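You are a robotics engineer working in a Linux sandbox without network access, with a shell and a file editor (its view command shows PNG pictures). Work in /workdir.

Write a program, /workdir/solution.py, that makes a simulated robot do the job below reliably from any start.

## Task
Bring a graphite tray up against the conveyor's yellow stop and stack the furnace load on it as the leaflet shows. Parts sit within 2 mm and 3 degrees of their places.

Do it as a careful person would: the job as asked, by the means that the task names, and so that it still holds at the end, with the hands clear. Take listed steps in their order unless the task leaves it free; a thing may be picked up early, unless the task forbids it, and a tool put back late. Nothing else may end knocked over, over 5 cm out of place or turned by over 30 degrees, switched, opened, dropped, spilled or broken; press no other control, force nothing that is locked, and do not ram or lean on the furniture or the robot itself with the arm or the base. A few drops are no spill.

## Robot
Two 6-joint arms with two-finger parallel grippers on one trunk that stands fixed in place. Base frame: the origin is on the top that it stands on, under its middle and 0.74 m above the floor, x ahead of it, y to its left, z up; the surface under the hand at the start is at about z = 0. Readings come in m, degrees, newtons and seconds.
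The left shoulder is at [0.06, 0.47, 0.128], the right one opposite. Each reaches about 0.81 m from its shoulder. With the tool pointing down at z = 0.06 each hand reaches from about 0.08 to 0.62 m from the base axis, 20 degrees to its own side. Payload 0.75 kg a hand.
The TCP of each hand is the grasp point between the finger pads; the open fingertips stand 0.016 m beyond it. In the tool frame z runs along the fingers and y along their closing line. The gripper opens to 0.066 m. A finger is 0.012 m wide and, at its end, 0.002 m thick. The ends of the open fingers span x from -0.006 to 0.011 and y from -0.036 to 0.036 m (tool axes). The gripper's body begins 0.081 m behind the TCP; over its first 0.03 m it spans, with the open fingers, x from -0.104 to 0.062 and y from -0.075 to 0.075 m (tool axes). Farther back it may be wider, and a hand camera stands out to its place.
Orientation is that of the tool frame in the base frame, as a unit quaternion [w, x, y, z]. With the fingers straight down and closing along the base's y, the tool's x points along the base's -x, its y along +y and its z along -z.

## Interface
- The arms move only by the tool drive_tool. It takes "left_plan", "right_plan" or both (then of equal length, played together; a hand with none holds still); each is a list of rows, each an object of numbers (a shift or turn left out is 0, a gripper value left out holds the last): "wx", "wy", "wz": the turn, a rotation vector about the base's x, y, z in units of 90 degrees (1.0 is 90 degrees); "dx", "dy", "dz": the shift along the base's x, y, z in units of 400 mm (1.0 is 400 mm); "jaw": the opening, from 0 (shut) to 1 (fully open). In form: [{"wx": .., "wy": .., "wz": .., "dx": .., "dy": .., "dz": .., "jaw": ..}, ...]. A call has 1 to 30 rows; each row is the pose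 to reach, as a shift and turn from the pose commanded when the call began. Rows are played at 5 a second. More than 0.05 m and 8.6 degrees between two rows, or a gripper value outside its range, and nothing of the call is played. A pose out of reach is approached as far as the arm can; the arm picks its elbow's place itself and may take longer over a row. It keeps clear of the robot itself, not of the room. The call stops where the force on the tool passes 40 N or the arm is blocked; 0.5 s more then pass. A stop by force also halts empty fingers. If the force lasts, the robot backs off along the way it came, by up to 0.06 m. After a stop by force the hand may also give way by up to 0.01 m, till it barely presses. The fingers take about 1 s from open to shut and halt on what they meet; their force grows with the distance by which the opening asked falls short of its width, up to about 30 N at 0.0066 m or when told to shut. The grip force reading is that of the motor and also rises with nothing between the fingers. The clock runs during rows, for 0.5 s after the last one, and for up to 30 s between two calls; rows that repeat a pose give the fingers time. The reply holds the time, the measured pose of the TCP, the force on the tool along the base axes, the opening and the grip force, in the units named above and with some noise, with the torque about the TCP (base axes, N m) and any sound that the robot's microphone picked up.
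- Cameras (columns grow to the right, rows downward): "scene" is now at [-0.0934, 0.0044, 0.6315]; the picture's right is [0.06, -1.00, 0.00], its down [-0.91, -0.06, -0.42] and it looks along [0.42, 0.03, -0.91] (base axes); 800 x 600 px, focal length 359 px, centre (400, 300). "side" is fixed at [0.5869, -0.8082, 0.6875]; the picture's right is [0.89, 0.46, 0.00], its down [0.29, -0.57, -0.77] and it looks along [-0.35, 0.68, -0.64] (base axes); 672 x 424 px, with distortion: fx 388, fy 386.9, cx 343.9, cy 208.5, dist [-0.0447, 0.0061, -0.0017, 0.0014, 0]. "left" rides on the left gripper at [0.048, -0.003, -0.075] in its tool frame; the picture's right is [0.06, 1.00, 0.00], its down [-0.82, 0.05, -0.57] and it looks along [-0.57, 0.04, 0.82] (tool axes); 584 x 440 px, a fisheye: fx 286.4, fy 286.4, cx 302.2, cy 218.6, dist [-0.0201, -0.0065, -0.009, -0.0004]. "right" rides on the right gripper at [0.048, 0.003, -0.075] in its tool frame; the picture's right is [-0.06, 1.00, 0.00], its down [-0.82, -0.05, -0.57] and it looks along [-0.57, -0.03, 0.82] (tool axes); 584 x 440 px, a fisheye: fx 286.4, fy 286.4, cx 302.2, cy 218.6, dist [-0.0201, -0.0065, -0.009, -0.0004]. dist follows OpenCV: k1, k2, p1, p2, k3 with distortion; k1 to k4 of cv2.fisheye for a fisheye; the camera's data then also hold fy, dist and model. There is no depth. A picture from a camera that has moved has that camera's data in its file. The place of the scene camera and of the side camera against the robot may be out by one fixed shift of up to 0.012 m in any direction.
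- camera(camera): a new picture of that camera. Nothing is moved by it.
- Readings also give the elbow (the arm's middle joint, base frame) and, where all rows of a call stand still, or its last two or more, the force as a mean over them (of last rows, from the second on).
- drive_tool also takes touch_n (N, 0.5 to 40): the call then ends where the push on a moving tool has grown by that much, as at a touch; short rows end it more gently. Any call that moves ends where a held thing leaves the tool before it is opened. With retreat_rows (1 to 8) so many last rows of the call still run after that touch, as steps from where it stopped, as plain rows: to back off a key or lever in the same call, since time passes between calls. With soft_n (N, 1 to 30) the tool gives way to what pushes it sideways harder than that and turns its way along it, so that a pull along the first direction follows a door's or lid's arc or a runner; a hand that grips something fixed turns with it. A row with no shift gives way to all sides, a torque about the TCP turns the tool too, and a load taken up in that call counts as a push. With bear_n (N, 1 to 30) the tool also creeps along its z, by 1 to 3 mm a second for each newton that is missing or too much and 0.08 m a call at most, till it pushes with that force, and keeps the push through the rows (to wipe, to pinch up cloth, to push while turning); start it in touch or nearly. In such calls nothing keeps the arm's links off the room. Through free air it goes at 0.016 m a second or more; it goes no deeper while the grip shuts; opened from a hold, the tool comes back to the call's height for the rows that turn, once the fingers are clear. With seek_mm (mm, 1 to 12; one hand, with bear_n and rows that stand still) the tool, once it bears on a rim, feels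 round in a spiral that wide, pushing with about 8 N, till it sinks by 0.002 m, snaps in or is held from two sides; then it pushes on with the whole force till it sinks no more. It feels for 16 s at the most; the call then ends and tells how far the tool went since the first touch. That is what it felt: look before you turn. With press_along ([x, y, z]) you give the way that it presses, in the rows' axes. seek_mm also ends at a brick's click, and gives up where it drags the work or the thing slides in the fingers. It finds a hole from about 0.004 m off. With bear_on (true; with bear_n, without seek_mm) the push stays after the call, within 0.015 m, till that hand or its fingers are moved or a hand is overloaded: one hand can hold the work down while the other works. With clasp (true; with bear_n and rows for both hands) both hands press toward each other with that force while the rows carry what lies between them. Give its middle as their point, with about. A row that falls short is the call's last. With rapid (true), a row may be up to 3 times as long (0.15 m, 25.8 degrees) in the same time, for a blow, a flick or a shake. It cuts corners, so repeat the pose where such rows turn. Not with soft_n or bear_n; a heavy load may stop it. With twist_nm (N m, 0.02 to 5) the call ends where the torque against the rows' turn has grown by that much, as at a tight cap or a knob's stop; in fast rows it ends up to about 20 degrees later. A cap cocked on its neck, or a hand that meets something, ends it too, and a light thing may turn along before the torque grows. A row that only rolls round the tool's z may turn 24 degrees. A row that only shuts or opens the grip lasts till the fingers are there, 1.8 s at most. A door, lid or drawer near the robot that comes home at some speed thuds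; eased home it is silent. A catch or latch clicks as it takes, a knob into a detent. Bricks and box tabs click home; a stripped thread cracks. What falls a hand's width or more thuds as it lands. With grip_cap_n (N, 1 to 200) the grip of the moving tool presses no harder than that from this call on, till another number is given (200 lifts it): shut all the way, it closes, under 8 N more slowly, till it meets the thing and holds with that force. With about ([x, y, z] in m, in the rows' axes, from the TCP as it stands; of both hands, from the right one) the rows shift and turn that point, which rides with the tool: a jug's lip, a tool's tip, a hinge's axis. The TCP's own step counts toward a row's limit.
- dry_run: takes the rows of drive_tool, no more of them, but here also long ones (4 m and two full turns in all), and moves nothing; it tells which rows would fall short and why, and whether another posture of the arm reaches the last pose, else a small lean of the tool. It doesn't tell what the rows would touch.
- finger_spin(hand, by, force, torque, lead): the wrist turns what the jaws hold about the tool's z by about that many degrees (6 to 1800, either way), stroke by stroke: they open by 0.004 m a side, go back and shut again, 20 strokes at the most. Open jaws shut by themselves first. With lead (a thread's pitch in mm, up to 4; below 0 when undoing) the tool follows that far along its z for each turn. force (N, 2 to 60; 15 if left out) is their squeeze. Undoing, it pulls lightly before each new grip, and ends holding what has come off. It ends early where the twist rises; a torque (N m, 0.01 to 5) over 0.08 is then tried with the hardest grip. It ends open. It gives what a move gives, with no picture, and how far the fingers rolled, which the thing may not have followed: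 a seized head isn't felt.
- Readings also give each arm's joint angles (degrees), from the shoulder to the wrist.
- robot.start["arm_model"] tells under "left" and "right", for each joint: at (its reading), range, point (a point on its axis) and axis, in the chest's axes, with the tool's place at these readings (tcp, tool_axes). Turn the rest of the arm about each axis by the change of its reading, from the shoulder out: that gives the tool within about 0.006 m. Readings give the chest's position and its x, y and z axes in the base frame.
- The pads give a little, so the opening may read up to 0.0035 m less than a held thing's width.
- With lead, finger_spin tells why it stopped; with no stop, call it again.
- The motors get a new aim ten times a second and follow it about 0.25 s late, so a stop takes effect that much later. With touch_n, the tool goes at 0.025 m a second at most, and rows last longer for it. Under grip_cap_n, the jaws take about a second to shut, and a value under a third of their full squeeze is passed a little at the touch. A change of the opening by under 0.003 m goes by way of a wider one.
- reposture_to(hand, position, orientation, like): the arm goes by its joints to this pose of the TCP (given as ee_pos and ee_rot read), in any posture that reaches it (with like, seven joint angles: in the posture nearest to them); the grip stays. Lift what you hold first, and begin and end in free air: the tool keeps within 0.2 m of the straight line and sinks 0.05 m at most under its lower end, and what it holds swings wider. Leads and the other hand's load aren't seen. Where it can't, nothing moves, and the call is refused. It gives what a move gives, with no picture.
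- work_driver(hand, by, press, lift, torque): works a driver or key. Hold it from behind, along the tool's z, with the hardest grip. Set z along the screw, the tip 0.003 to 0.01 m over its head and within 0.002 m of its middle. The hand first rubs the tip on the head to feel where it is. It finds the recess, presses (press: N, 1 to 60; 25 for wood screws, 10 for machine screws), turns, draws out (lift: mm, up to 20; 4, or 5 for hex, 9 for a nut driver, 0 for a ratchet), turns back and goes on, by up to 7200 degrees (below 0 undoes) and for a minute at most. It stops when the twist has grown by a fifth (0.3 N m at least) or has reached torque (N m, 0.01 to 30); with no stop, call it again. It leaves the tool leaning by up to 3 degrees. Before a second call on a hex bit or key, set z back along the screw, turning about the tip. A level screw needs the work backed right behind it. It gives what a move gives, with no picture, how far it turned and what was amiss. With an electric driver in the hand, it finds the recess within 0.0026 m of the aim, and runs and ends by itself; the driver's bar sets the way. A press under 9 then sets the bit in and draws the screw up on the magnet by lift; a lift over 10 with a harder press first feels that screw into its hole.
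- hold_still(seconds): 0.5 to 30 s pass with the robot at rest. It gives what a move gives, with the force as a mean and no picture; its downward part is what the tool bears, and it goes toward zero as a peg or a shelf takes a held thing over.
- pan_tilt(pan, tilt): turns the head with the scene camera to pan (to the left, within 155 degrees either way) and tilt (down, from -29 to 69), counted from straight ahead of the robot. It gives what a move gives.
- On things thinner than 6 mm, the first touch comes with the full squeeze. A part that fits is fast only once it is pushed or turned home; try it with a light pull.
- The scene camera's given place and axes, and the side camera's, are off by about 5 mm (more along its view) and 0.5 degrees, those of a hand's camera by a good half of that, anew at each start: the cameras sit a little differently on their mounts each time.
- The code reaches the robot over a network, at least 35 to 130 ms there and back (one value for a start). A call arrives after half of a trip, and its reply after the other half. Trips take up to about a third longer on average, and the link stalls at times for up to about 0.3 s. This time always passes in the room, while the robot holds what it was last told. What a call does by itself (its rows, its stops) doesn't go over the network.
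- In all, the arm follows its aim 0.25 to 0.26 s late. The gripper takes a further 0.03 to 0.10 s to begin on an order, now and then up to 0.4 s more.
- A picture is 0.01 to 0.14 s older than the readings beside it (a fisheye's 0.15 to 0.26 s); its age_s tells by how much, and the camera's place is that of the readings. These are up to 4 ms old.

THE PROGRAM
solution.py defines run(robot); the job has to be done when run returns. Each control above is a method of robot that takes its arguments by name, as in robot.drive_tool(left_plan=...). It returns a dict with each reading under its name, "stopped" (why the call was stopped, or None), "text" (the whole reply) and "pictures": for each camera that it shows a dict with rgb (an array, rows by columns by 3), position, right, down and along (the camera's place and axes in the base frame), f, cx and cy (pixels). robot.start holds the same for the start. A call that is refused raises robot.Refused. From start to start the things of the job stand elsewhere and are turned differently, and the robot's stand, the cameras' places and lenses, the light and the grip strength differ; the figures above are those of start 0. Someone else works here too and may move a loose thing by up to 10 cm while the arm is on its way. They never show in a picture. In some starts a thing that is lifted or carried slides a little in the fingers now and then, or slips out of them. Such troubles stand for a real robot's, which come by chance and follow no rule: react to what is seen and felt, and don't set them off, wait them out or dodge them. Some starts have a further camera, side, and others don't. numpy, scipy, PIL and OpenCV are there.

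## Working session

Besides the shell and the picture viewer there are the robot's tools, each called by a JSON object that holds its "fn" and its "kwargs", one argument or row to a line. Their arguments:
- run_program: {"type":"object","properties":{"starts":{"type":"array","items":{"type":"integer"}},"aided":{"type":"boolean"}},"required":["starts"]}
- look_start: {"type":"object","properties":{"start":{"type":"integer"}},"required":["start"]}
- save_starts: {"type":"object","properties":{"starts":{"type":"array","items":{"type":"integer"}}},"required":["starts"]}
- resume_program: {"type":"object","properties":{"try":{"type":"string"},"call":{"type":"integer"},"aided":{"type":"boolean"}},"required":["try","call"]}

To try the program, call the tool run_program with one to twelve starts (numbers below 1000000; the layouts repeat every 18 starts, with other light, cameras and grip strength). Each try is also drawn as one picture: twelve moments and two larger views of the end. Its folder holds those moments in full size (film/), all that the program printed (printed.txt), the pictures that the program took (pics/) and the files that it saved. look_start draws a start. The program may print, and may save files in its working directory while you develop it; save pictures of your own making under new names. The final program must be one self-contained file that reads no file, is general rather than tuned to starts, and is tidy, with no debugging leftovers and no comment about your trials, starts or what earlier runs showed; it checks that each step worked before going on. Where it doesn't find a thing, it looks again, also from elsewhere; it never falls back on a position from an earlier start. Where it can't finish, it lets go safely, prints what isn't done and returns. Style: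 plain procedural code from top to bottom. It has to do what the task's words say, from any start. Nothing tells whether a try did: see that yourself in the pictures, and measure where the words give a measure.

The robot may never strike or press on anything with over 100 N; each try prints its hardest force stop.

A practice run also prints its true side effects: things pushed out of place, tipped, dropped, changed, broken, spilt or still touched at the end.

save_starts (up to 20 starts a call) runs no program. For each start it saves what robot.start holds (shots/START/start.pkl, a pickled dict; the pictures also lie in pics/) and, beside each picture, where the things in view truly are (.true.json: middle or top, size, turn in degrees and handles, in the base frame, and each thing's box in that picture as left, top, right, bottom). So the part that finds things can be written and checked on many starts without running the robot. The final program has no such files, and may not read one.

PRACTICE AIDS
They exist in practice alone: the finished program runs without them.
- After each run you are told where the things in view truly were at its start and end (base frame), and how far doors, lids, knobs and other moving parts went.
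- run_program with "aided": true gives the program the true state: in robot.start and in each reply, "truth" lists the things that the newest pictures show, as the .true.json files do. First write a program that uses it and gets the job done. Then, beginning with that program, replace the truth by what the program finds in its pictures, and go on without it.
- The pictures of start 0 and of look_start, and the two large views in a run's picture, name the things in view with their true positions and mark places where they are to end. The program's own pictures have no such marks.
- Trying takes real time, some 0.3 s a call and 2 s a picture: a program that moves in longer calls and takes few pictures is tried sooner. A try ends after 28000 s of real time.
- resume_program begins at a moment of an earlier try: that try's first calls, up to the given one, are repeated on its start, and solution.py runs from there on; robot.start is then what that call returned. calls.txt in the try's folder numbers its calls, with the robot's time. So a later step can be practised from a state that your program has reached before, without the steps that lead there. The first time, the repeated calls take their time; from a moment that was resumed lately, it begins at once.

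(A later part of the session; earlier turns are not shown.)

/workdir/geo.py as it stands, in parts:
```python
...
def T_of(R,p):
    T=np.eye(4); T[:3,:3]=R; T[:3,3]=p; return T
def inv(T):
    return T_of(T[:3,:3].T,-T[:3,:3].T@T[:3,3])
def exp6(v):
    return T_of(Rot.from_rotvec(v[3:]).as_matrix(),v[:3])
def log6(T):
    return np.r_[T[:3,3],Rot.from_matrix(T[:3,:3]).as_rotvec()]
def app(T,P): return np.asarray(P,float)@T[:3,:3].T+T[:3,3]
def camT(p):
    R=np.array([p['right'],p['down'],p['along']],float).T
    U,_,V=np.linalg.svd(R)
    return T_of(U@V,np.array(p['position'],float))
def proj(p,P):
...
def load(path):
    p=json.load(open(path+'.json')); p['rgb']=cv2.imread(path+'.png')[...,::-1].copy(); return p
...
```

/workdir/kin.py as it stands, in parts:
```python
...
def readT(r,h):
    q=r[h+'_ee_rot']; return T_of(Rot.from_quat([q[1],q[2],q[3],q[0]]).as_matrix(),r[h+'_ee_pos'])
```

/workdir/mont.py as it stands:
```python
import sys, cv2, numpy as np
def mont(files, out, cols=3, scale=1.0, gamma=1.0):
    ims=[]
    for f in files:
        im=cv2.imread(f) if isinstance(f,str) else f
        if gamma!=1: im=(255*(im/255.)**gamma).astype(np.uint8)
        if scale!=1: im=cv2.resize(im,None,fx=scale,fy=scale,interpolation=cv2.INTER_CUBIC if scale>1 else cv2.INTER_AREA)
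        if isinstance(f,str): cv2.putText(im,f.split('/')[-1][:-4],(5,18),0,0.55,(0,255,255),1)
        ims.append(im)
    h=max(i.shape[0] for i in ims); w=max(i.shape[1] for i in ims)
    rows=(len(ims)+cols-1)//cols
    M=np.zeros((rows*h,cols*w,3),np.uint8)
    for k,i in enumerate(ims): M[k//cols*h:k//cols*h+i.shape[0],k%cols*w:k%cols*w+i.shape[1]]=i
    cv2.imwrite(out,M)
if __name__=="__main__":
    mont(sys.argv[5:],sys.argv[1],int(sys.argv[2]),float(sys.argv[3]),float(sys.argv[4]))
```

View /workdir/tmp/a.png

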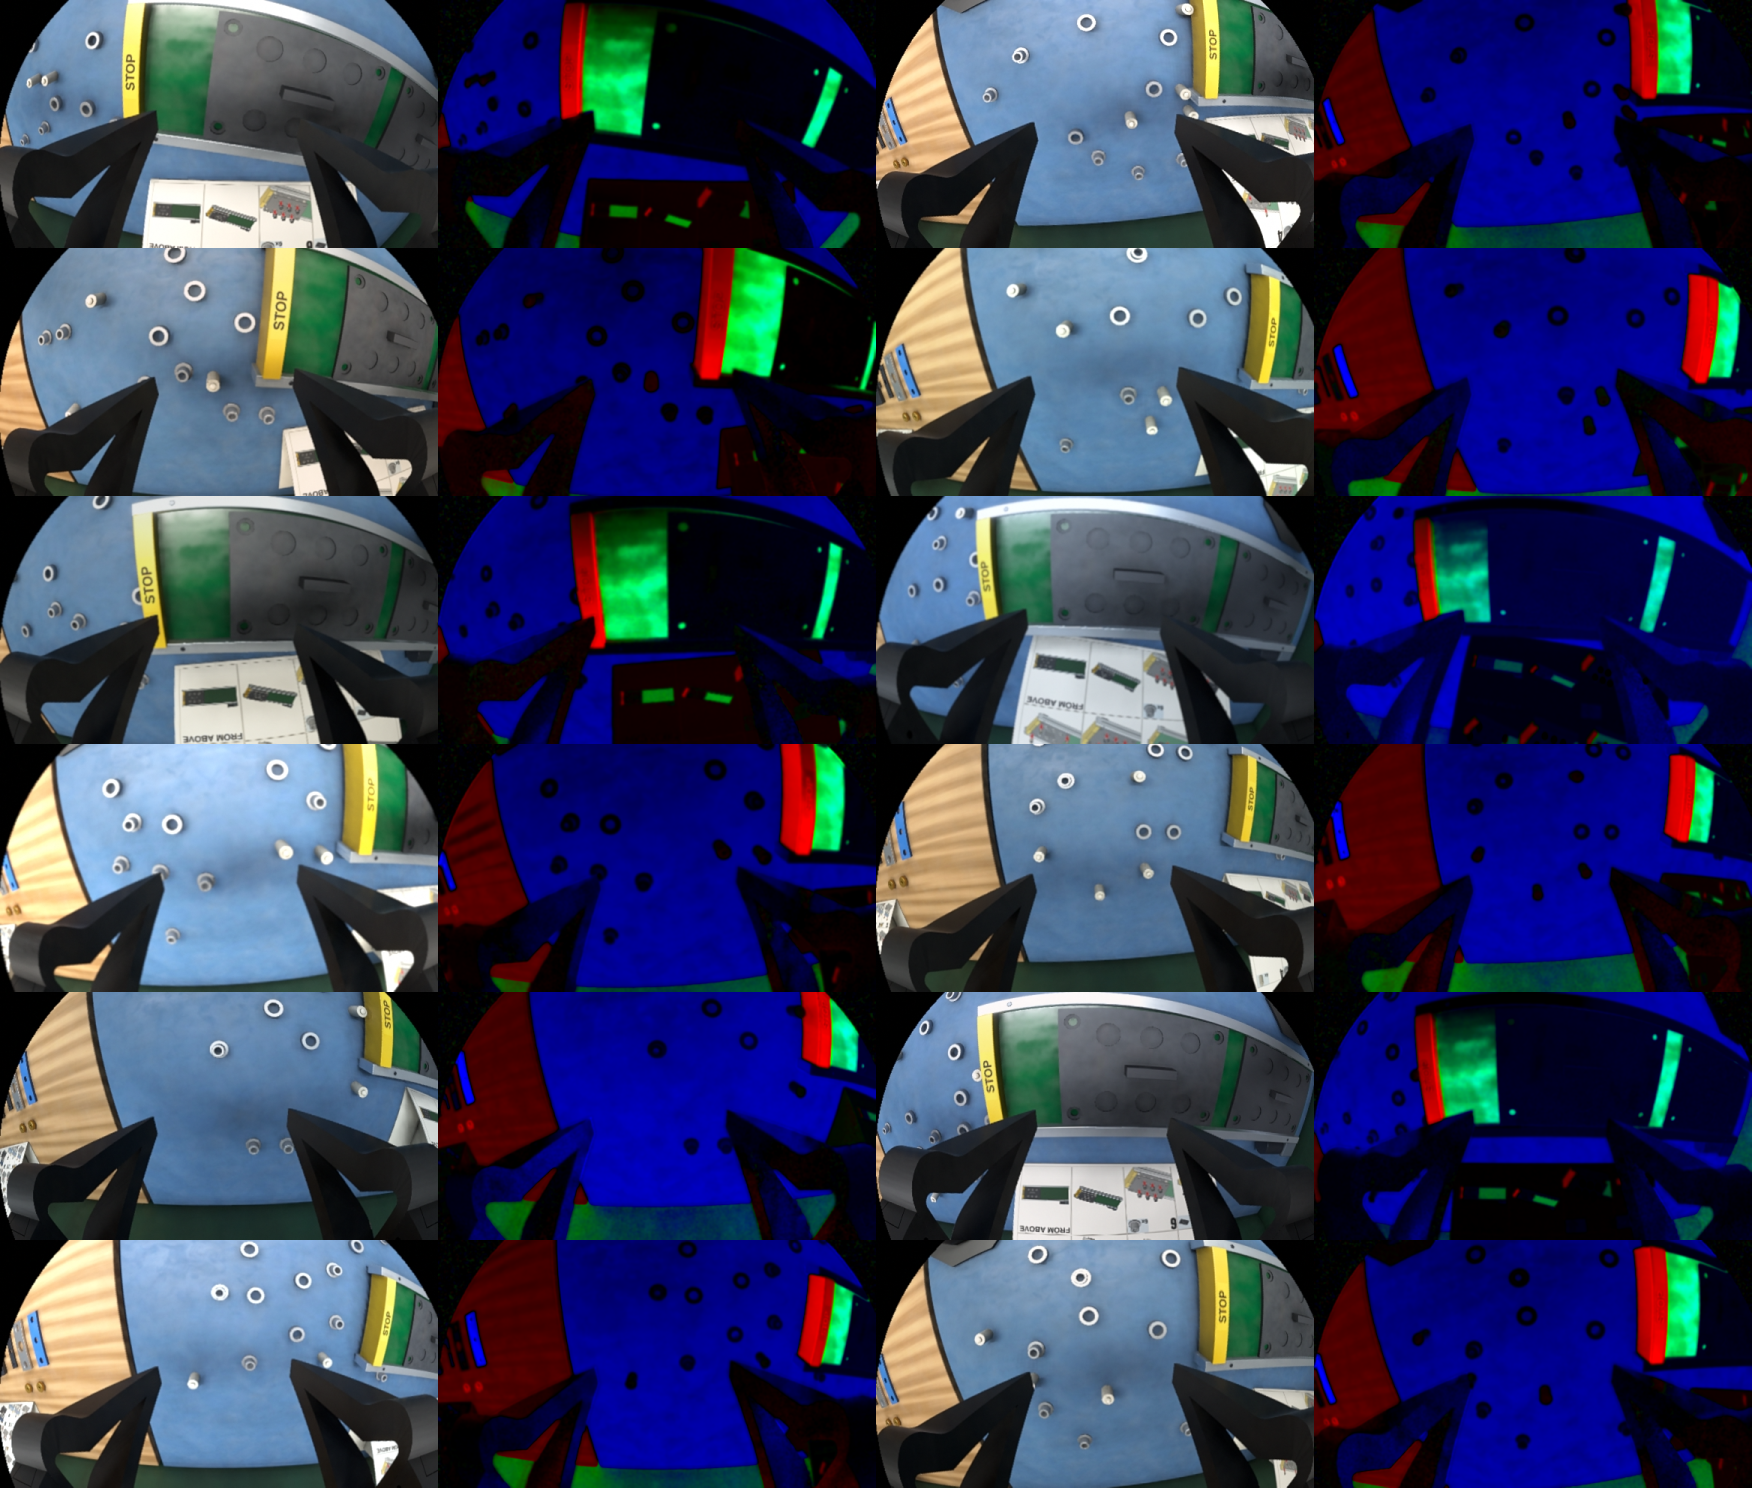

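```bash
cd /workdir; cat > vis.py <<'EOF'
import numpy as np, cv2
from scipy.spatial import ConvexHull
from geo import *
G=dict(hx=.0666,hy=.105,px=.0488,py=.059,rp=.016,dp=.0015,rs=.0108,ds=.002,rh=.0055,th=.008,bx=.007,by=.034,bh=.019,
       ri=.089,ro=.106,rz=.058,r0=-.028,r1=.63,sw=.089,st=.022,sz=.070,tw=.085)
BELT=.046
def line(a,b,dark=0,w=1.,step=.003,n=None):
    a,b=np.array(a,float),np.array(b,float)
    P=np.linspace(a,b,(n or max(1,int(round(np.linalg.norm(b-a)/step))))+1)
    return np.c_[P[:-1],P[1:],np.full(len(P)-1,dark),np.full(len(P)-1,w)]
def circle(c,r,dark=0,w=1.,n=40):
    a=np.linspace(0,2*np.pi,n+1); P=np.array(c,float)+r/np.cos(np.pi/n)*np.c_[np.cos(a),np.sin(a),0*a]
    return np.c_[P[:-1],P[1:],np.full(n,dark),np.full(n,w)]
def mid(E): return (E[:,:3]+E[:,3:6])/2
def facing(E,eye):
    """for anticlockwise outlines: the sine of the angle at which the outer wall is seen"""
    d=E[:,3:6]-E[:,:3]; n=np.c_[d[:,1],-d[:,0],0*d[:,0]]; v=eye-mid(E)
    return (n*v).sum(1)/np.linalg.norm(n,axis=1)/np.linalg.norm(v,axis=1)
def rect(x0,x1,y0,y1,z,ns,**k):
    c=[(x0,y0,z),(x1,y0,z),(x1,y1,z),(x0,y1,z)]
    return np.vstack([line(c[i],c[(i+1)%4],n=ns[i%2],**k) for i in range(4)])
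def wt(E,w):
    E=E.copy(); E[:,7]*=w; return E
def moved(T,E): return np.c_[app(T,E[:,:3]),app(T,E[:,3:6]),E[:,6:]]
def hull(P): return np.unique(np.round(ConvexHull(P).equations,7),axis=0)
def box(x0,x1,y0,y1,z0,z1): return np.array([[-1,0,0,x0],[1,0,0,-x1],[0,-1,0,y0],[0,1,0,-y1],[0,0,-1,z0],[0,0,1,-z1]],float)
def put(T,S): return S@inv(T)
def hidden(eye,P,solids,grow):
    out=np.zeros(len(P),bool)
    for S in solids:
        a=P@S[:,:3].T+S[:,3]-grow; b=S[:,:3]@eye+S[:,3]-grow
        with np.errstate(divide='ignore',invalid='ignore'): t=a/(a-b)
        enter=np.where(a>0,np.where(b>0,2,t),0).max(1); leave=np.where((a<=0)&(b>0),t,1).min(1)
        out|=enter<leave
    return out
def fingers(width):
    tip=[(x,y,.016) for x in(-.003,.006) for y in (0,.003)]+[(x,y,-.04) for x in (-.024,.017) for y in (.005,.027)]
    base=[(x,y,z) for x,z in ((-.028,-.055),(-.024,-.04),(.018,-.038),(.025,-.041),(.028,-.049),(.025,-.057),(.017,-.075),(-.02,-.085)) for y in (.006,.028)]
    return [hull((np.array(p)+[0,width/2,0])*[1,s,1]) for p in (tip,base) for s in (-1,1)]+[box(-.104,.02,-.075,.075,-.12,-.075)]
def tray_edges(eye,g=G):
    out=[]
    for c,r,d in [((sx*g['px'],sy*g['py']),g['rp'],g['dp']) for sx in(-1,1) for sy in(-1,0,1)]+[((sx*g['hx'],sy*g['hy']),g['rs'],g['ds']) for sx in(-1,1) for sy in(-1,1)]:
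        E=circle((*c,-d/2),r,dark=1); f=facing(E,eye); dist=np.linalg.norm(eye-mid(E),axis=1)
        band=-f*d*286/dist
        out.append(wt(E,(band>.3)&(band<3)))
        out.append(wt(circle((*c,0),r),(band>=3)+.3*(band<-.3)))
        out.append(wt(circle((*c,-d),r),band>=3))
    for sx in(-1,1):
        for sy in(-1,1):
            c=(sx*g['hx'],sy*g['hy']); E=circle((*c,-g['ds']),g['rh'],n=24); f=facing(E,eye)
            steep=np.hypot(*(eye[:2]-c))<eye[2]*1.0
            out.append(wt(E,(f>.15)*steep))
            out.append(wt(circle((*c,-g['th']),g['rh'],n=24),(f<-.2)*steep))
    for a,b in (((-.08,-.1225),(.08,-.1225)),((.08,.1225),(-.08,.1225))):
        E=line((*a,0),(*b,0),n=50); f=facing(E,eye); band=f*g['th']*286/np.linalg.norm(eye-mid(E),axis=1)
        out.append(wt(E,(band<0)|(band>3))); out.append(wt(line((*a,-g['th']),(*b,-g['th']),n=50),band>3))
    for a,b in (((g['tw'],-.118),(g['tw'],.118)),((-g['tw'],.118),(-g['tw'],-.118))):
        E=line((*a,0),(*b,0),n=70); out.append(wt(E,.3*(facing(E,eye)<0)*(np.abs(eye[0]-a[0])<.25*eye[2])))
    E=rect(-g['bx'],g['bx'],-g['by'],g['by'],g['bh'],(4,20)); f=facing(E,eye)
    out.append(wt(E,(f>.1)+.3*(f<0))); out.append(wt(rect(-g['bx'],g['bx'],-g['by'],g['by'],0,(4,20)),f>.1))
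    return np.vstack(out)
def tray_solids(g=G): return [box(-g['bx'],g['bx'],-g['by'],g['by'],0,g['bh'])]
def line_edges(eye,g=G):
    out=[]
    for x0,x1 in ((-g['ro'],-g['ri']),(g['ri'],g['ro'])):
        out.append(rect(x0,x1,g['r0'],g['r1'],g['rz'],(4,150)))
    E=rect(-g['sw'],g['sw'],-g['st'],0,g['sz'],(50,6)); out.append(E)
    E=line((.085,0,BELT),(-.085,0,BELT),n=50); out.append(wt(E,facing(E,eye)>.05))
    return np.vstack(out)
def line_solids(g=G):
    return [box(-g['ro'],-g['ri'],g['r0'],g['r1'],0,g['rz']),box(g['ri'],g['ro'],g['r0'],g['r1'],0,g['rz']),box(-g['sw'],g['sw'],-g['st'],0,0,g['sz'])]
def in_view(pic,uv,m=6):
    h,w=pic['rgb'].shape[:2]
    ok=(uv[:,0]>m)&(uv[:,0]<w-m)&(uv[:,1]>m)&(uv[:,1]<h-m)
    return ok&(np.hypot(uv[:,0]-pic['cx'],uv[:,1]-pic['cy'])<285-m) if pic.get('model')=='fisheye' else ok
def peaks(pic,uv,nrm,dark,reach,K=4):
    if 'soft' not in pic: pic['soft']=cv2.GaussianBlur(pic['rgb'].astype(np.float32),(0,0),.6)
    s=np.arange(-reach-2,reach+2.1,.5); tan=nrm[:,::-1]*[1,-1]
    prof=0
    for t in (-1.2,0,1.2):
        m=((uv+t*tan)[:,None]+s[None,:,None]*nrm[:,None]).astype(np.float32)
        prof=prof+cv2.remap(pic['soft'],m[...,0],m[...,1],cv2.INTER_CUBIC,borderMode=cv2.BORDER_REPLICATE)/3
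    lum=prof.mean(2)
    step=np.sqrt(((prof[:,5:-3]-prof[:,3:-5])**2).mean(2))
    valley=np.minimum(lum[:,8:],lum[:,:-8])*.7+np.maximum(lum[:,8:],lum[:,:-8])*.3-lum[:,4:-4]
    r=np.where(dark[:,None]>0,valley,step); s=s[4:-4]
    a,b,c=r[:,:-2],r[:,1:-1],r[:,2:]
    top=(b>a)&(b>=c)&(b>0)
    off=s[1:-1]+.25*(a-c)/np.minimum(a-2*b+c,-1e-6)
    b=np.where(top,b,0); k=np.argsort(-b,1)[:,:K]
    b=np.take_along_axis(b,k,1); off=np.take_along_axis(off,k,1)
    return off,b*b/(b*b+9)*np.sqrt(b/(b[:,:1]+1e-6))
def screen(pic,E):
    a,b=proj(pic,E[:,:3]),proj(pic,E[:,3:6]); d=b-a; l=np.linalg.norm(d,axis=1)+1e-9
    return proj(pic,mid(E)),d[:,::-1]*[1,-1]/l[:,None],l
def track(pic,E,place,x0,sigma,scales,reach=None):
    """place(x,P) -> camera-frame points"""
    x=np.array(x0,float); n=len(x); P=mid(E)
    Ec=np.c_[place(x,E[:,:3]),place(x,E[:,3:6])]
    uv,nrm,l=screen(pic,Ec)
    w0=E[:,7]*np.minimum(1,l/3)*in_view(pic,uv)
    off,st=peaks(pic,uv,nrm,E[:,6],reach or max(3,2.2*scales[0]))
    f=lambda x:((proj(pic,place(x,P))-uv)*nrm).sum(1)
    Jm=np.stack([(f(x+1e-5*e)-f(x))/1e-5 for e in np.eye(n)],1)
    for s in scales:
        for _ in range(3):
            d=off-f(x)[:,None]; k=st*np.exp(-d*d/(2*s*s)); tot=k.sum(1)
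            w=w0*tot/(tot+.15)/max(s,1.)**2; e=(k*d).sum(1)/(tot+1e-9)
            H=Jm.T@(Jm*w[:,None]); 
            x=x+np.linalg.solve(H+np.diag(1/sigma**2),Jm.T@(w*e)-x/sigma**2)
    d=off-f(x)[:,None]; hit=(st*np.exp(-d*d/2)).max(1)
    return x,H,(w0*hit).sum()/(w0.sum()+1e-9),dict(uv=uv+f(x)[:,None]*nrm,nrm=nrm,w=w,e=e,w0=w0,hit=hit)
def draw(pic,info,scale=3,gamma=.8):
    im=cv2.resize((255*(pic['rgb'][...,::-1]/255.)**gamma).astype(np.uint8),None,fx=scale,fy=scale,interpolation=cv2.INTER_CUBIC)
    for i in info if isinstance(info,list) else [info]:
        for u,w0,h in zip(i['uv'],i['w0'],i['hit']):
            if w0>0: cv2.circle(im,tuple(int(round((v+.5)*scale*4-2)) for v in u),4,(0,255,0) if h>.4 else (0,0,255),-1,cv2.LINE_AA,2)
    return im
def hues(pic,blur=1):
    r,g,b=cv2.GaussianBlur(pic['rgb'].astype(np.float32),(0,0),blur).transpose(2,0,1); t=r+g+b+30
    return np.stack([(np.minimum(r,g)-b)/t,(g-np.maximum(r,b))/t,(b-r)/t],-1)
EOF
cat > tmp/ba1.py <<'EOF'
import sys; sys.path.insert(0,'.')
from vis import *
from kin import *
from mont import mont
np.set_printoptions(suppress=True,precision=3,linewidth=200)
def planar(x,y,a,z): return T_of(Rot.from_euler('z',a).as_matrix(),[x,y,z])
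TL=planar(.3,-.0855,0,0)
def scene_edges(T,Ttool,trays,g=G,keep=None):
    eye=T[:3,3]
    E=np.vstack([moved(TL,line_edges(app(inv(TL),eye),g))]+[moved(t,tray_edges(app(inv(t),eye),g)) for t in trays])
    if keep is not None: return E[keep]
    P=mid(E)
    ok=(E[:,7]>0)&(np.linalg.norm(P-eye,axis=1)<.33)&~hidden(eye,P,[put(TL,s) for s in line_solids(g)]+[put(t,s) for t in trays for s in tray_solids(g)],-.0003)&~hidden(eye,P,[put(Ttool,s) for s in fingers(W)],.004)
    return E[ok],ok
def colour_points(trays):
    X,Y=np.meshgrid(np.arange(-.14,.141,.008),np.arange(-.06,.66,.008)); X=X.ravel();Y=Y.ravel()
    ax=np.abs(X); Z=np.zeros_like(X); C=np.zeros((len(X),3)); C[:,2]=1
    rail=(ax<G['ro'])&(Y>G['r0'])&(Y<G['r1']); Z[rail]=G['rz']; C[rail]=0
    belt=rail&(ax<G['ri'])&(Y>0); Z[belt]=BELT; C[belt]=[0,1,0]
    stop=(ax<G['sw'])&(Y>-G['st'])&(Y<=0); Z[stop]=G['sz']; C[stop]=[1,0,0]
    P=app(TL,np.c_[X,Y,Z])
    for t in trays:
        Q=app(inv(t),P); on=(np.abs(Q[:,0])<.086)&(np.abs(Q[:,1])<.1225); P[on,2]=t[2,3]; C[on]=0
    return P,C
def coarse(pic,T,Ttool,trays):
    H=hues(pic); M=np.stack([H[...,0]>.12,H[...,1]>.05,(H[...,2]>.11)&(H[...,1]<.02)],-1).astype(np.float32)
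    P,C=colour_points(trays); eye=T[:3,3]
    ok=~hidden(eye,P,[put(TL,s) for s in line_solids()],-.001)&~hidden(eye,P,[put(Ttool,s) for s in fingers(W)],.004)&in_view(pic,proj(pic,app(inv(T),P)),15)&(np.linalg.norm(P-eye,axis=1)<.4)
    P,C=app(inv(T),P[ok]),C[ok]; x=np.zeros(6); sig=np.array([.008]*3+[.06]*3)
    for b in (20,10,5,2.5):
        Mb=cv2.GaussianBlur(M,(0,0),b)
        from scipy.ndimage import map_coordinates
        uv=proj(pic,app(exp6(x),P)); D=np.exp(-((uv[:,None]-uv[None])**2).sum(2)/(2*b*b)); A=np.linalg.norm(P,axis=1)**-3; Cb=(D*A)@C/(D*A).sum(1)[:,None]
        def res(x):
            uv=proj(pic,app(exp6(x),P))
            return np.r_[np.concatenate([map_coordinates(Mb[...,k],uv.T[::-1],order=1,mode='nearest')-Cb[:,k] for k in range(3)]),x/sig*.5]
        x=least_squares(res,x,x_scale=sig,diff_step=None,max_nfev=15,loss='soft_l1',f_scale=.3).x
    return T@inv(exp6(x))
def fine(pic,T,Ttool0,T0,trays,g=G,sched=([5,3,2,1.3],[2,1.3,.8])):
    for sc in sched:
        Ttool=T@inv(T0)@Ttool0
        E,keep=scene_edges(T,Ttool,trays,g); Ti=inv(T)
        x,H,sc_,info=track(pic,E,lambda x,P:app(exp6(x)@Ti,P),np.zeros(6),np.array([.008]*3+[.05]*3),sc)
        T=T@inv(exp6(x))
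    info['keep']=keep
    return T,sc_,info
if __name__=='__main__':
  out=[];ims=[]
  for s in (0,2,7):
    L=pickle.load(open(f'runs/004_start{s}/log.pkl','rb'))
    trays=[planar(.3,.115,np.radians(1),BELT+G['th']),planar(.3,.398,np.radians(-1),BELT+G['th'])]
    for i,e in enumerate([e for e in L if e['kind']=='pic']):
        if i<5: continue
        pic=e['pic']; h=e['h']; W=e['r'][h+'_grip_width']; T0=camT(pic); Tt=readT(e['r'],h)
        T=coarse(pic,T0,Tt,trays)
        T,sc,info=fine(pic,T,Tt,T0,trays)
        d=log6(inv(T0)@T); print(s,i,h,np.round(d[:3]*1000,1),np.round(np.degrees(d[3:]),2),round(sc,2),int(info['w0'].sum()))
        out.append(dict(s=s,i=i,e=e,T=T,sc=sc))
        if s==2 and i in (5,13,19,26): ims.append(draw(pic,info,1.5))
  pickle.dump(out,open('tmp/ba1.pkl','wb')); mont(ims,'tmp/a.png',2)
EOF
time python3 tmp/ba1.py
```

```text
0 5 left [-7.6 -5.9  2. ] [-2.66  1.7  -6.12] 0.59 604
0 6 left [-7.6 -4.   1.5] [-2.15  1.47 -6.31] 0.68 615
0 7 left [-7.5 -4.   1.6] [-2.17  1.47 -6.3 ] 0.69 612
0 8 left [-7.7 -4.   1.4] [-2.18  1.54 -6.29] 0.68 632
0 9 left [-7.8 -4.2  1.6] [-2.18  1.53 -6.27] 0.68 657
0 10 left [-8.3 -4.8  1.6] [-2.31  1.63 -6.21] 0.66 638
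0 11 left [-7.7 -3.6  4.2] [-2.24  1.84 -5.92] 0.74 660
0 12 left [-6.8 -3.   5.1] [-2.57  2.42 -5.65] 0.78 652
0 13 left [ -4.5 -22.7  -1.3] [-9.4   2.81 -5.21] 0.47 587
0 14 left [-10.8   0.4   6.3] [-2.35  5.18 -4.06] 0.67 529
0 15 left [-7.5  3.7  3.5] [-0.49  5.29 -3.51] 0.73 391
0 16 left [-7.9  4.4  4.8] [-1.81  4.66 -4.21] 0.83 387
0 17 left [-11.6  12.4   8.1] [-0.63  5.14 -5.31] 0.61 512
0 18 left [-33.5  20.4 -21.5] [-1.1   4.84 -4.51] 0.42 362
0 19 left [-23.9  -1.5 -25.8] [-2.98  2.81 -5.61] 0.4 445
0 20 left [-10.5 -13.7   5.8] [-4.29  2.97 -5.99] 0.51 422
0 21 left [-16.1  -4.5  15.8] [-3.27  3.45 -6.11] 0.69 321
0 22 left [-13.   -1.6   6.7] [-2.37  1.61 -6.78] 0.72 287
0 23 left [-2.3  0.5 -1.4] [ 0.77  0.99 -6.41] 0.75 511
0 24 left [-2.9  1.3 -1. ] [ 1.6   2.32 -5.78] 0.7 460
0 25 right [24.5 17.7  4.1] [  3.56  -4.93 -11.  ] 0.81 189
0 26 right [-12.6  21.8   8.4] [ 5.6   2.11 -7.56] 0.44 419
0 27 right [3.6 8.5 0.8] [ 2.92 -2.3  -7.06] 0.79 395
0 28 right [ 7.6 -0.6  1.2] [-2.71 -2.21 -8.05] 0.63 481
0 29 right [ -0.6 -14.2   4.1] [-8.18  3.3  -4.35] 0.57 454
0 30 right [ 18.9 -17.2   6.1] [-7.34 -1.94 -4.51] 0.67 475
0 31 right [ 5.4 -5.1  3. ] [-5.78  0.76 -6.97] 0.68 320
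0 32 right [15.3  9.8  5.4] [-1.46  1.84 -8.45] 0.67 212
0 33 right [26.8  4.2 19.7] [ -3.29  -2.94 -11.51] 0.74 218
0 34 right [-22.4  26.4  11.7] [10.13  6.67 -3.13] 0.9 225
2 5 left [  6.7   0.2 -10.3] [ 0.72 -1.43 -0.93] 0.61 687
2 6 left [  6.7   1.7 -10.4] [ 1.12 -1.55 -1.03] 0.67 687
2 7 left [  6.8   1.8 -10.3] [ 1.1  -1.53 -1.07] 0.67 682
2 8 left [  6.    1.  -10.4] [ 0.95 -1.4  -0.95] 0.66 694
2 9 left [  5.7   0.  -10.2] [ 0.75 -1.33 -0.8 ] 0.66 718
2 10 left [  5.9   0.9 -10.3] [ 0.92 -1.36 -0.89] 0.66 699
2 11 left [ 5.7  0.9 -9.9] [ 1.01 -1.91 -1.02] 0.74 680
2 12 left [ 5.6  0.1 -9. ] [ 0.62 -2.16 -1.13] 0.76 673
2 13 left [ 3.6  0.1 -7.9] [-0.01 -2.11 -1.09] 0.74 592
2 14 left [-0.9 -1.7 -5.2] [-1.17 -1.39 -0.98] 0.63 554
2 15 left [-0.  -2.7 -5.6] [-2.05 -0.55 -0.71] 0.73 336
2 16 left [ 3.4 -3.  -6.7] [-1.64 -2.28 -0.59] 0.78 365
2 17 left [ 4.7  2.3 -6.3] [ 0.31 -3.02 -0.32] 0.54 595
2 18 left [-17.7  14.1 -40. ] [ 0.87 -1.22 -1.06] 0.35 401
2 19 left [ -4.   -4.1 -11.2] [-0.59  0.64 -0.39] 0.44 417
2 20 left [11.3 -3.6 -6.4] [-0.4  -0.91 -0.44] 0.64 430
2 21 left [ 16.5  11.8 -28.1] [ 4.08 -3.71 -1.38] 0.52 330
2 22 left [  6.4 -11.4  22.2] [-3.82 -5.1  -8.89] 0.31 283
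2 23 left [ 5.8  7.7 -7.9] [ 2.26  0.02 -0.01] 0.7 529
2 24 left [-0.2  6.1 -7.2] [1.72 1.87 0.64] 0.7 464
2 25 right [28.6 17.1  3.7] [ 0.77 -7.61  0.62] 0.75 206
2 26 right [15.3 15.9 10.8] [ 0.77 -6.15  1.77] 0.49 394
2 27 right [6.5 4.6 3.1] [-1.25 -3.67  2.35] 0.8 383
2 28 right [ 11.4 -10.5   6.2] [-6.17 -2.2   1.44] 0.45 481
2 29 right [ 2.1 -8.9  1.7] [-3.27 -0.04  4.78] 0.57 458
2 30 right [ 17.1 -10.1   2.3] [-2.97 -2.47  3.66] 0.69 489
2 31 right [ 7.8 -3.9  4.7] [-2.52 -1.85  3.14] 0.77 280
2 32 right [24.9  7.2 16.9] [-1.39 -5.9   2.8 ] 0.68 226
2 33 right [34.7  2.4 17. ] [-1.99 -7.71  0.27] 0.77 177
2 34 right [-13.7  25.4   8.5] [ 4.47 -0.35  3.64] 0.9 207
7 5 left [ 2.9 -6.7 -1.2] [-1.81  1.76  1.87] 0.47 615
7 6 left [ 2.9 -7.7 -1.1] [-2.26  1.84  1.82] 0.42 623
7 7 left [ 2.2  0.1 -3.4] [-1.37  1.63  0.67] 0.71 629
7 8 left [ 2.3  0.5 -3.2] [-1.31  1.63  0.65] 0.71 640
7 9 left [ 2.1  0.2 -3.4] [-1.36  1.68  0.63] 0.71 669
7 10 left [ 2.1 -0.3 -3.1] [-1.48  1.73  0.68] 0.7 646
7 11 left [ 1.5  1.3 -3.4] [-0.57  2.13  0.85] 0.74 672
7 12 left [ 1.3  0.7 -4.2] [-0.29  2.34  0.93] 0.76 629
7 13 left [-0.1  2.  -6. ] [0.7  2.44 0.89] 0.75 558
7 14 left [-0.1  3.6 -6.9] [2.4  1.85 0.36] 0.71 553
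7 15 left [ 2.5  3.4 -8.1] [ 2.61 -0.29 -0.28] 0.76 377
7 16 left [ 3.3  2.3 -8.1] [ 2.45  0.84 -0.56] 0.82 320
7 17 left [ 0.6  8.2 -4.9] [ 3.77  2.12 -0.83] 0.58 603
7 18 left [-21.   17.1 -35.3] [ 4.21  1.97 -0.04] 0.37 405
7 19 left [ 0.7  0.5 -5.3] [0.22 2.18 0.88] 0.61 429
7 20 left [ 4.2 -8.1  0.7] [-3.79  2.14  0.58] 0.62 435
7 21 left [-4.4 -1.3  9.8] [-2.24  4.    1.17] 0.66 391
7 22 left [4.2 0.9 6.2] [-1.92  1.16  1.54] 0.71 330
7 23 left [ 1.3  2.3 -2.3] [-1.99  0.08 -0.  ] 0.76 527
7 24 left [-3.4  1.1 -2.6] [-2.03  0.02 -0.18] 0.7 469
7 25 right [19.2 18.7 -7.7] [ 2.96 -1.38  0.05] 0.79 201
7 26 right [-14.   13.1  -3.3] [1.47 6.46 1.17] 0.49 394
7 27 right [ -6.2  -1.4 -13.1] [-0.72  4.26  0.25] 0.72 426
7 28 right [  8.8 -10.9  -4.9] [-0.64  1.19 -3.85] 0.33 496
7 29 right [-11.5   0.8  -4.6] [ 1.19  2.88 -0.22] 0.58 460
7 30 right [  3.5  -2.9 -11.7] [ 0.71  1.91 -2.44] 0.63 440
7 31 right [-7.1  8.  -7.7] [ 3.15  1.34 -1.25] 0.7 248
7 32 right [10.4 10.4  6.5] [ 2.73 -4.45  0.14] 0.67 248
7 33 right [19.7  6.5  6.5] [ 3.19 -4.95 -2.17] 0.79 195
7 34 right [-17.5  17.   -0.6] [-0.75  5.15  0.73] 0.89 197
real	1m29.233s
user	2m28.917s
sys	0m2.905s
```

View /workdir/tmp/a.png

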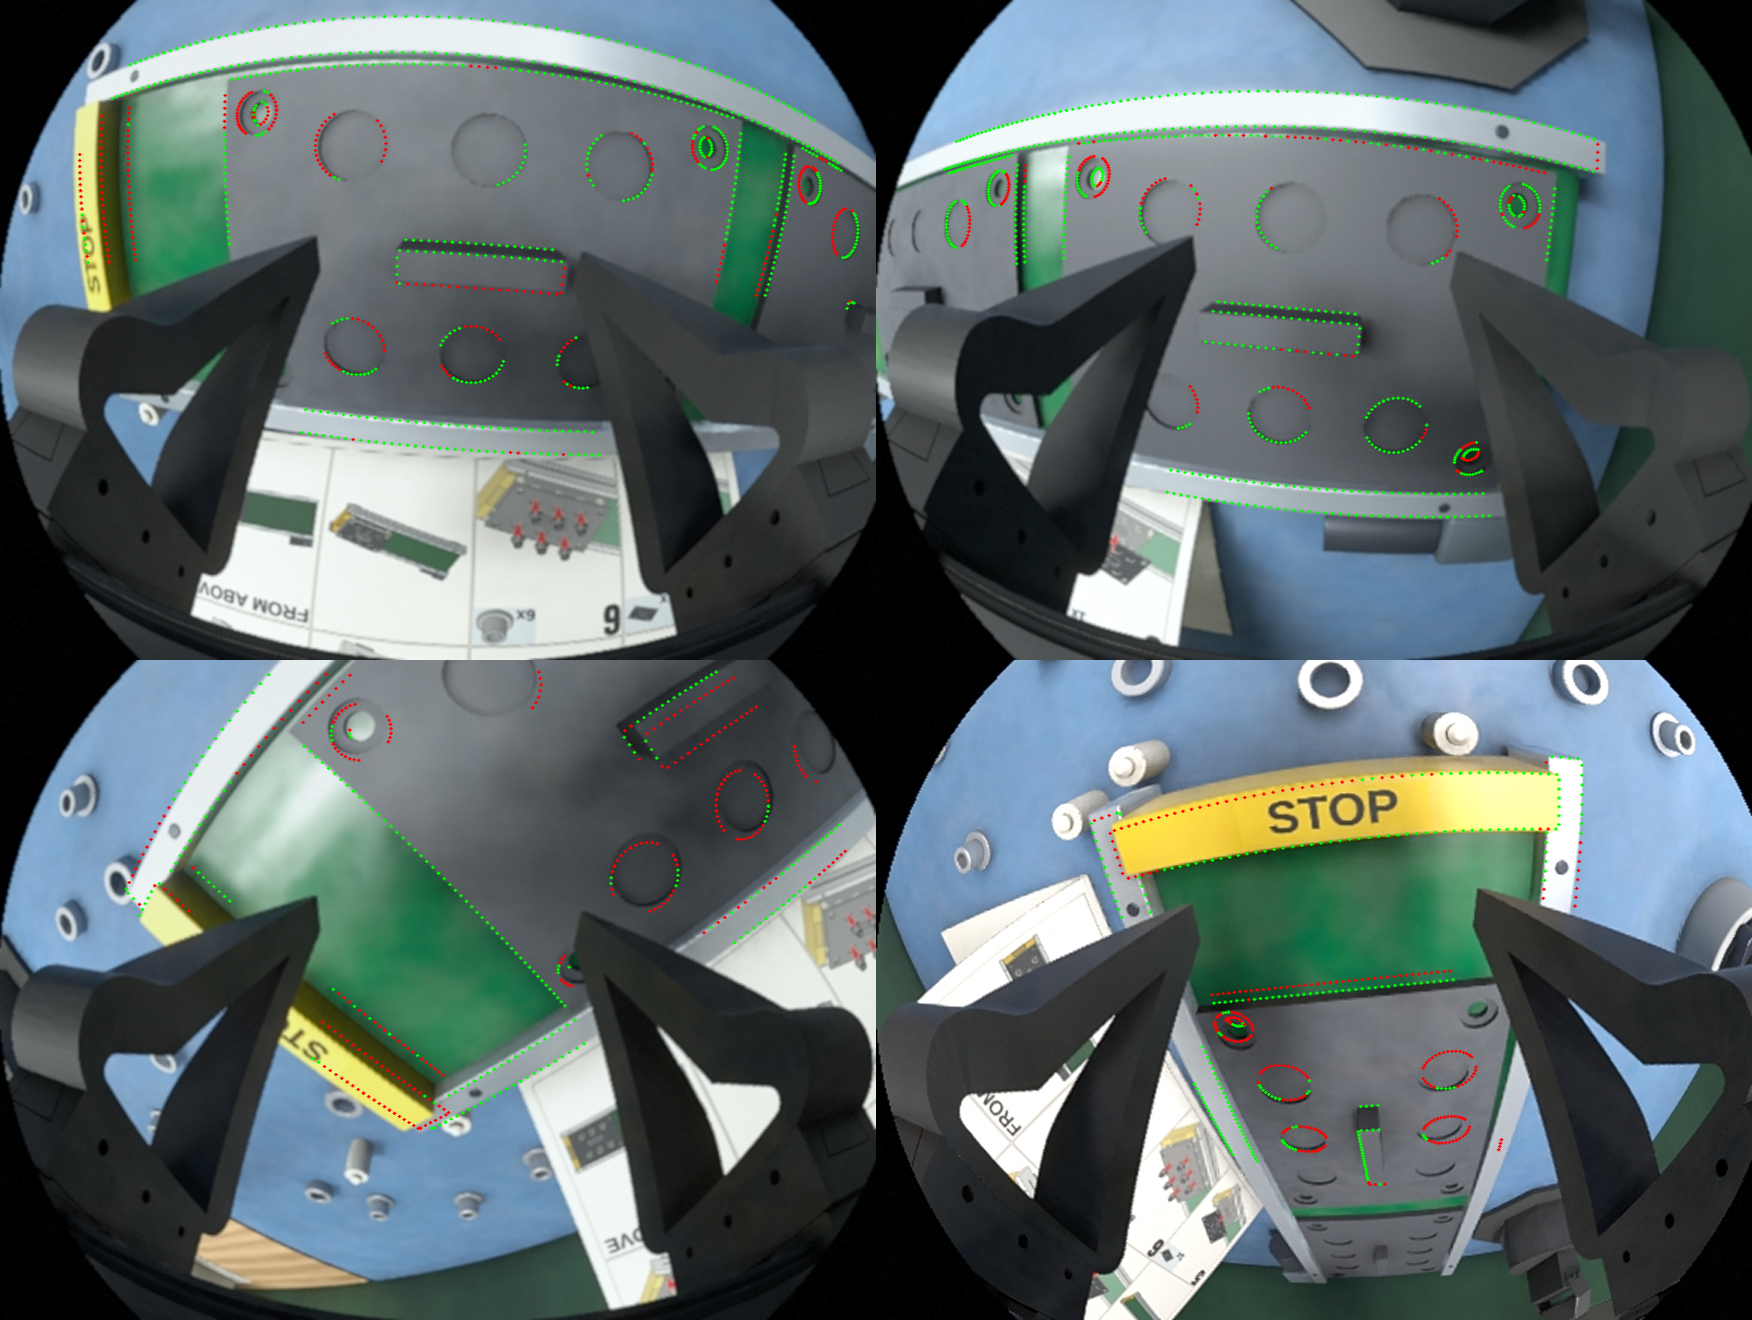

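```bash
cd /workdir; cat > tmp/ba2.py <<'EOF'
import sys; sys.path.insert(0,'.'); sys.path.insert(0,'tmp')
import ba1
from ba1 import *
out=pickle.load(open('tmp/ba1.pkl','rb'))
g=dict(G); g.update(t1x=.3,t1y=.115,t1a=np.radians(1),t2x=.3,t2y=.398,t2a=np.radians(-1),ly=-.0885,st=.025,sz=.071)
free=[k for k in g if k not in('t1y',)]
def setup(g):
    ba1.TL=planar(.3,g['ly'],0,0)
    return [planar(g['t1x'],g['t1y'],g['t1a'],BELT+g['th']),planar(g['t2x'],g['t2y'],g['t2a'],BELT+g['th'])]
def scene_all(T,g,eyeg):
    trays=setup(g); eye=T[:3,3]
    return np.vstack([moved(ba1.TL,line_edges(app(inv(ba1.TL),eye),g))]+[moved(t,tray_edges(app(inv(t),eye),g)) for t in trays])
for it,(sc,thr) in enumerate([([4,3],.55),([4,3],.55),([3,2],.55),([3,2],.55),([2,1.3],.55),([2,1.3],.6),([1.3,1],.65),([1.3,1],.65),([1,.8],.7),([1,.8],.7)]):
    A=np.diag([1/.004**2]*len(free)); b=np.zeros(len(free)); n=0; scs=[]
    for o in out:
        e=o['e']; pic=e['pic']; h=e['h']; ba1.W=e['r'][h+'_grip_width']; T0=camT(pic); Tt=readT(e['r'],h)
        trays=setup(g)
        if it in (5,7) and o['sc']<.72:
            G.update({k:g[k] for k in G}); o['T']=coarse(pic,T0,Tt,trays); o['T']=fine(pic,o['T'],Tt,T0,trays,g)[0]
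        T,s_,info=fine(pic,o['T'],Tt,T0,trays,g,[sc]); o['T']=T; o['sc']=s_; o['info']=info; scs.append(s_)
        if s_<thr: continue
        n+=1; keep=info['keep']; nrm=info['nrm']; Ti=inv(T)
        f=lambda x,g:(proj(pic,app(exp6(x)@Ti,mid(scene_all(T,g,None)[keep])))*nrm).sum(1)
        P=mid(scene_all(T,g,None)[keep]); f0=f(np.zeros(6),g)
        Jc=np.stack([((proj(pic,app(exp6(1e-6*v)@Ti,P))*nrm).sum(1)-f0)/1e-6 for v in np.eye(6)],1)
        Jg=np.stack([(f(np.zeros(6),{**g,k:g[k]+1e-6})-f0)/1e-6 for k in free],1)
        w=info['w']; Hc=Jc.T@(Jc*w[:,None])+np.eye(6)*100; Hx=Jc.T@(Jg*w[:,None]); K=np.linalg.solve(Hc,Hx)
        A+=Jg.T@(Jg*w[:,None])-Hx.T@K; b+=Jg.T@(w*info['e'])-K.T@(Jc.T@(w*info['e']))
    d=np.linalg.solve(A,b)
    for k,v in zip(free,d): g[k]+=v*1.5
    print(it,n,np.round(np.median(scs),3),{k:round(float(v)*1000,2) for k,v in g.items()},flush=True)
for o in out: o['e']['pic'].pop('soft',None)
pickle.dump((out,g),open('tmp/ba2.pkl','wb'))
print([(o['s'],o['i'],round(float(o['sc']),2)) for o in out if o['sc']<.75])
mont([draw(o['e']['pic'],o['info'],1.5) for o in out if o['s']==2 and o['i'] in (5,13,19,26)],'tmp/a.png',2)
EOF
time OMP_NUM_THREADS=1 python3 tmp/ba2.py
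```

```text
0 73 0.648 {'hx': 65.77, 'hy': 103.94, 'px': 47.54, 'py': 57.52, 'rp': 15.53, 'dp': 4.06, 'rs': 9.44, 'ds': 2.45, 'rh': 5.86, 'th': 5.15, 'bx': 6.6, 'by': 34.82, 'bh': 18.64, 'ri': 87.69, 'ro': 105.35, 'rz': 54.33, 'r0': -29.09, 'r1': 629.65, 'sw': 88.14, 'st': 22.96, 'sz': 68.31, 'tw': 86.2, 't1x': 299.91, 't1y': 115.0, 't1a': 17.58, 't2x': 300.1, 't2y': 396.67, 't2a': -10.46, 'ly': -89.36}
1 80 0.705 {'hx': 65.86, 'hy': 104.04, 'px': 47.87, 'py': 58.09, 'rp': 15.24, 'dp': 0.44, 'rs': 9.32, 'ds': 1.21, 'rh': 6.1, 'th': 4.71, 'bx': 6.61, 'by': 34.48, 'bh': 19.21, 'ri': 87.98, 'ro': 105.71, 'rz': 53.83, 'r0': -29.34, 'r1': 631.35, 'sw': 88.32, 'st': 23.16, 'sz': 67.15, 'tw': 86.86, 't1x': 299.69, 't1y': 115.0, 't1a': 17.91, 't2x': 299.91, 't2y': 397.33, 't2a': -10.08, 'ly': -91.04}
2 83 0.768 {'hx': 66.05, 'hy': 104.19, 'px': 47.91, 'py': 57.99, 'rp': 16.27, 'dp': 5.91, 'rs': 9.97, 'ds': 2.15, 'rh': 6.17, 'th': 6.08, 'bx': 6.7, 'by': 34.74, 'bh': 18.67, 'ri': 88.56, 'ro': 105.83, 'rz': 54.35, 'r0': -29.34, 'r1': 633.93, 'sw': 88.17, 'st': 23.54, 'sz': 66.93, 'tw': 87.08, 't1x': 299.96, 't1y': 115.0, 't1a': 18.61, 't2x': 300.06, 't2y': 397.64, 't2a': -11.16, 'ly': -92.32}
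3 83 0.765 {'hx': 65.9, 'hy': 103.92, 'px': 47.8, 'py': 57.92, 'rp': 15.22, 'dp': 0.5, 'rs': 9.96, 'ds': 1.21, 'rh': 6.28, 'th': 6.01, 'bx': 6.61, 'by': 34.49, 'bh': 19.44, 'ri': 88.45, 'ro': 105.66, 'rz': 55.08, 'r0': -29.29, 'r1': 634.7, 'sw': 88.01, 'st': 23.58, 'sz': 66.99, 'tw': 87.04, 't1x': 300.01, 't1y': 115.0, 't1a': 17.97, 't2x': 300.11, 't2y': 397.49, 't2a': -10.43, 'ly': -92.48}
4 83 0.858 {'hx': 65.87, 'hy': 103.96, 'px': 47.86, 'py': 57.97, 'rp': 16.18, 'dp': 4.98, 'rs': 10.3, 'ds': 2.05, 'rh': 6.24, 'th': 6.78, 'bx': 6.57, 'by': 34.59, 'bh': 18.97, 'ri': 88.63, 'ro': 105.62, 'rz': 55.22, 'r0': -29.28, 'r1': 635.52, 'sw': 88.02, 'st': 23.67, 'sz': 67.3, 'tw': 87.03, 't1x': 300.19, 't1y': 115.0, 't1a': 17.73, 't2x': 300.33, 't2y': 397.43, 't2a': -11.59, 'ly': -92.78}
5 84 0.824 {'hx': 65.86, 'hy': 103.88, 'px': 47.82, 'py': 57.92, 'rp': 15.43, 'dp': 1.8, 'rs': 10.25, 'ds': 1.78, 'rh': 6.13, 'th': 6.4, 'bx': 6.62, 'by': 34.48, 'bh': 19.25, 'ri': 88.61, 'ro': 105.65, 'rz': 55.23, 'r0': -29.32, 'r1': 635.85, 'sw': 88.02, 'st': 23.66, 'sz': 67.2, 'tw': 87.03, 't1x': 300.16, 't1y': 115.0, 't1a': 17.56, 't2x': 300.33, 't2y': 397.5, 't2a': -10.71, 'ly': -92.66}
6 84 0.872 {'hx': 65.82, 'hy': 103.89, 'px': 47.84, 'py': 57.93, 'rp': 15.9, 'dp': 3.65, 'rs': 10.4, 'ds': 2.18, 'rh': 6.03, 'th': 6.66, 'bx': 6.56, 'by': 34.49, 'bh': 19.09, 'ri': 88.62, 'ro': 105.66, 'rz': 55.2, 'r0': -29.36, 'r1': 636.16, 'sw': 88.0, 'st': 23.7, 'sz': 67.35, 'tw': 86.93, 't1x': 300.18, 't1y': 115.0, 't1a': 17.38, 't2x': 300.39, 't2y': 397.52, 't2a': -10.72, 'ly': -92.75}
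7 84 0.866 {'hx': 65.82, 'hy': 103.86, 'px': 47.8, 'py': 57.92, 'rp': 15.59, 'dp': 2.42, 'rs': 10.37, 'ds': 2.18, 'rh': 5.93, 'th': 6.57, 'bx': 6.58, 'by': 34.47, 'bh': 19.19, 'ri': 88.61, 'ro': 105.66, 'rz': 55.27, 'r0': -29.38, 'r1': 636.28, 'sw': 88.01, 'st': 23.7, 'sz': 67.31, 'tw': 86.87, 't1x': 300.18, 't1y': 115.0, 't1a': 17.41, 't2x': 300.4, 't2y': 397.55, 't2a': -10.65, 'ly': -92.74}
8 84 0.876 {'hx': 65.8, 'hy': 103.87, 'px': 47.83, 'py': 57.93, 'rp': 15.79, 'dp': 3.15, 'rs': 10.47, 'ds': 2.55, 'rh': 5.76, 'th': 6.72, 'bx': 6.56, 'by': 34.46, 'bh': 19.11, 'ri': 88.61, 'ro': 105.68, 'rz': 55.26, 'r0': -29.38, 'r1': 636.54, 'sw': 88.01, 'st': 23.71, 'sz': 67.4, 'tw': 86.81, 't1x': 300.2, 't1y': 115.0, 't1a': 17.23, 't2x': 300.41, 't2y': 397.6, 't2a': -10.33, 'ly': -92.78}
Still running in the background as job /tmp/bash_jobs.1000/43fba945e5eb (pid 1543).
```

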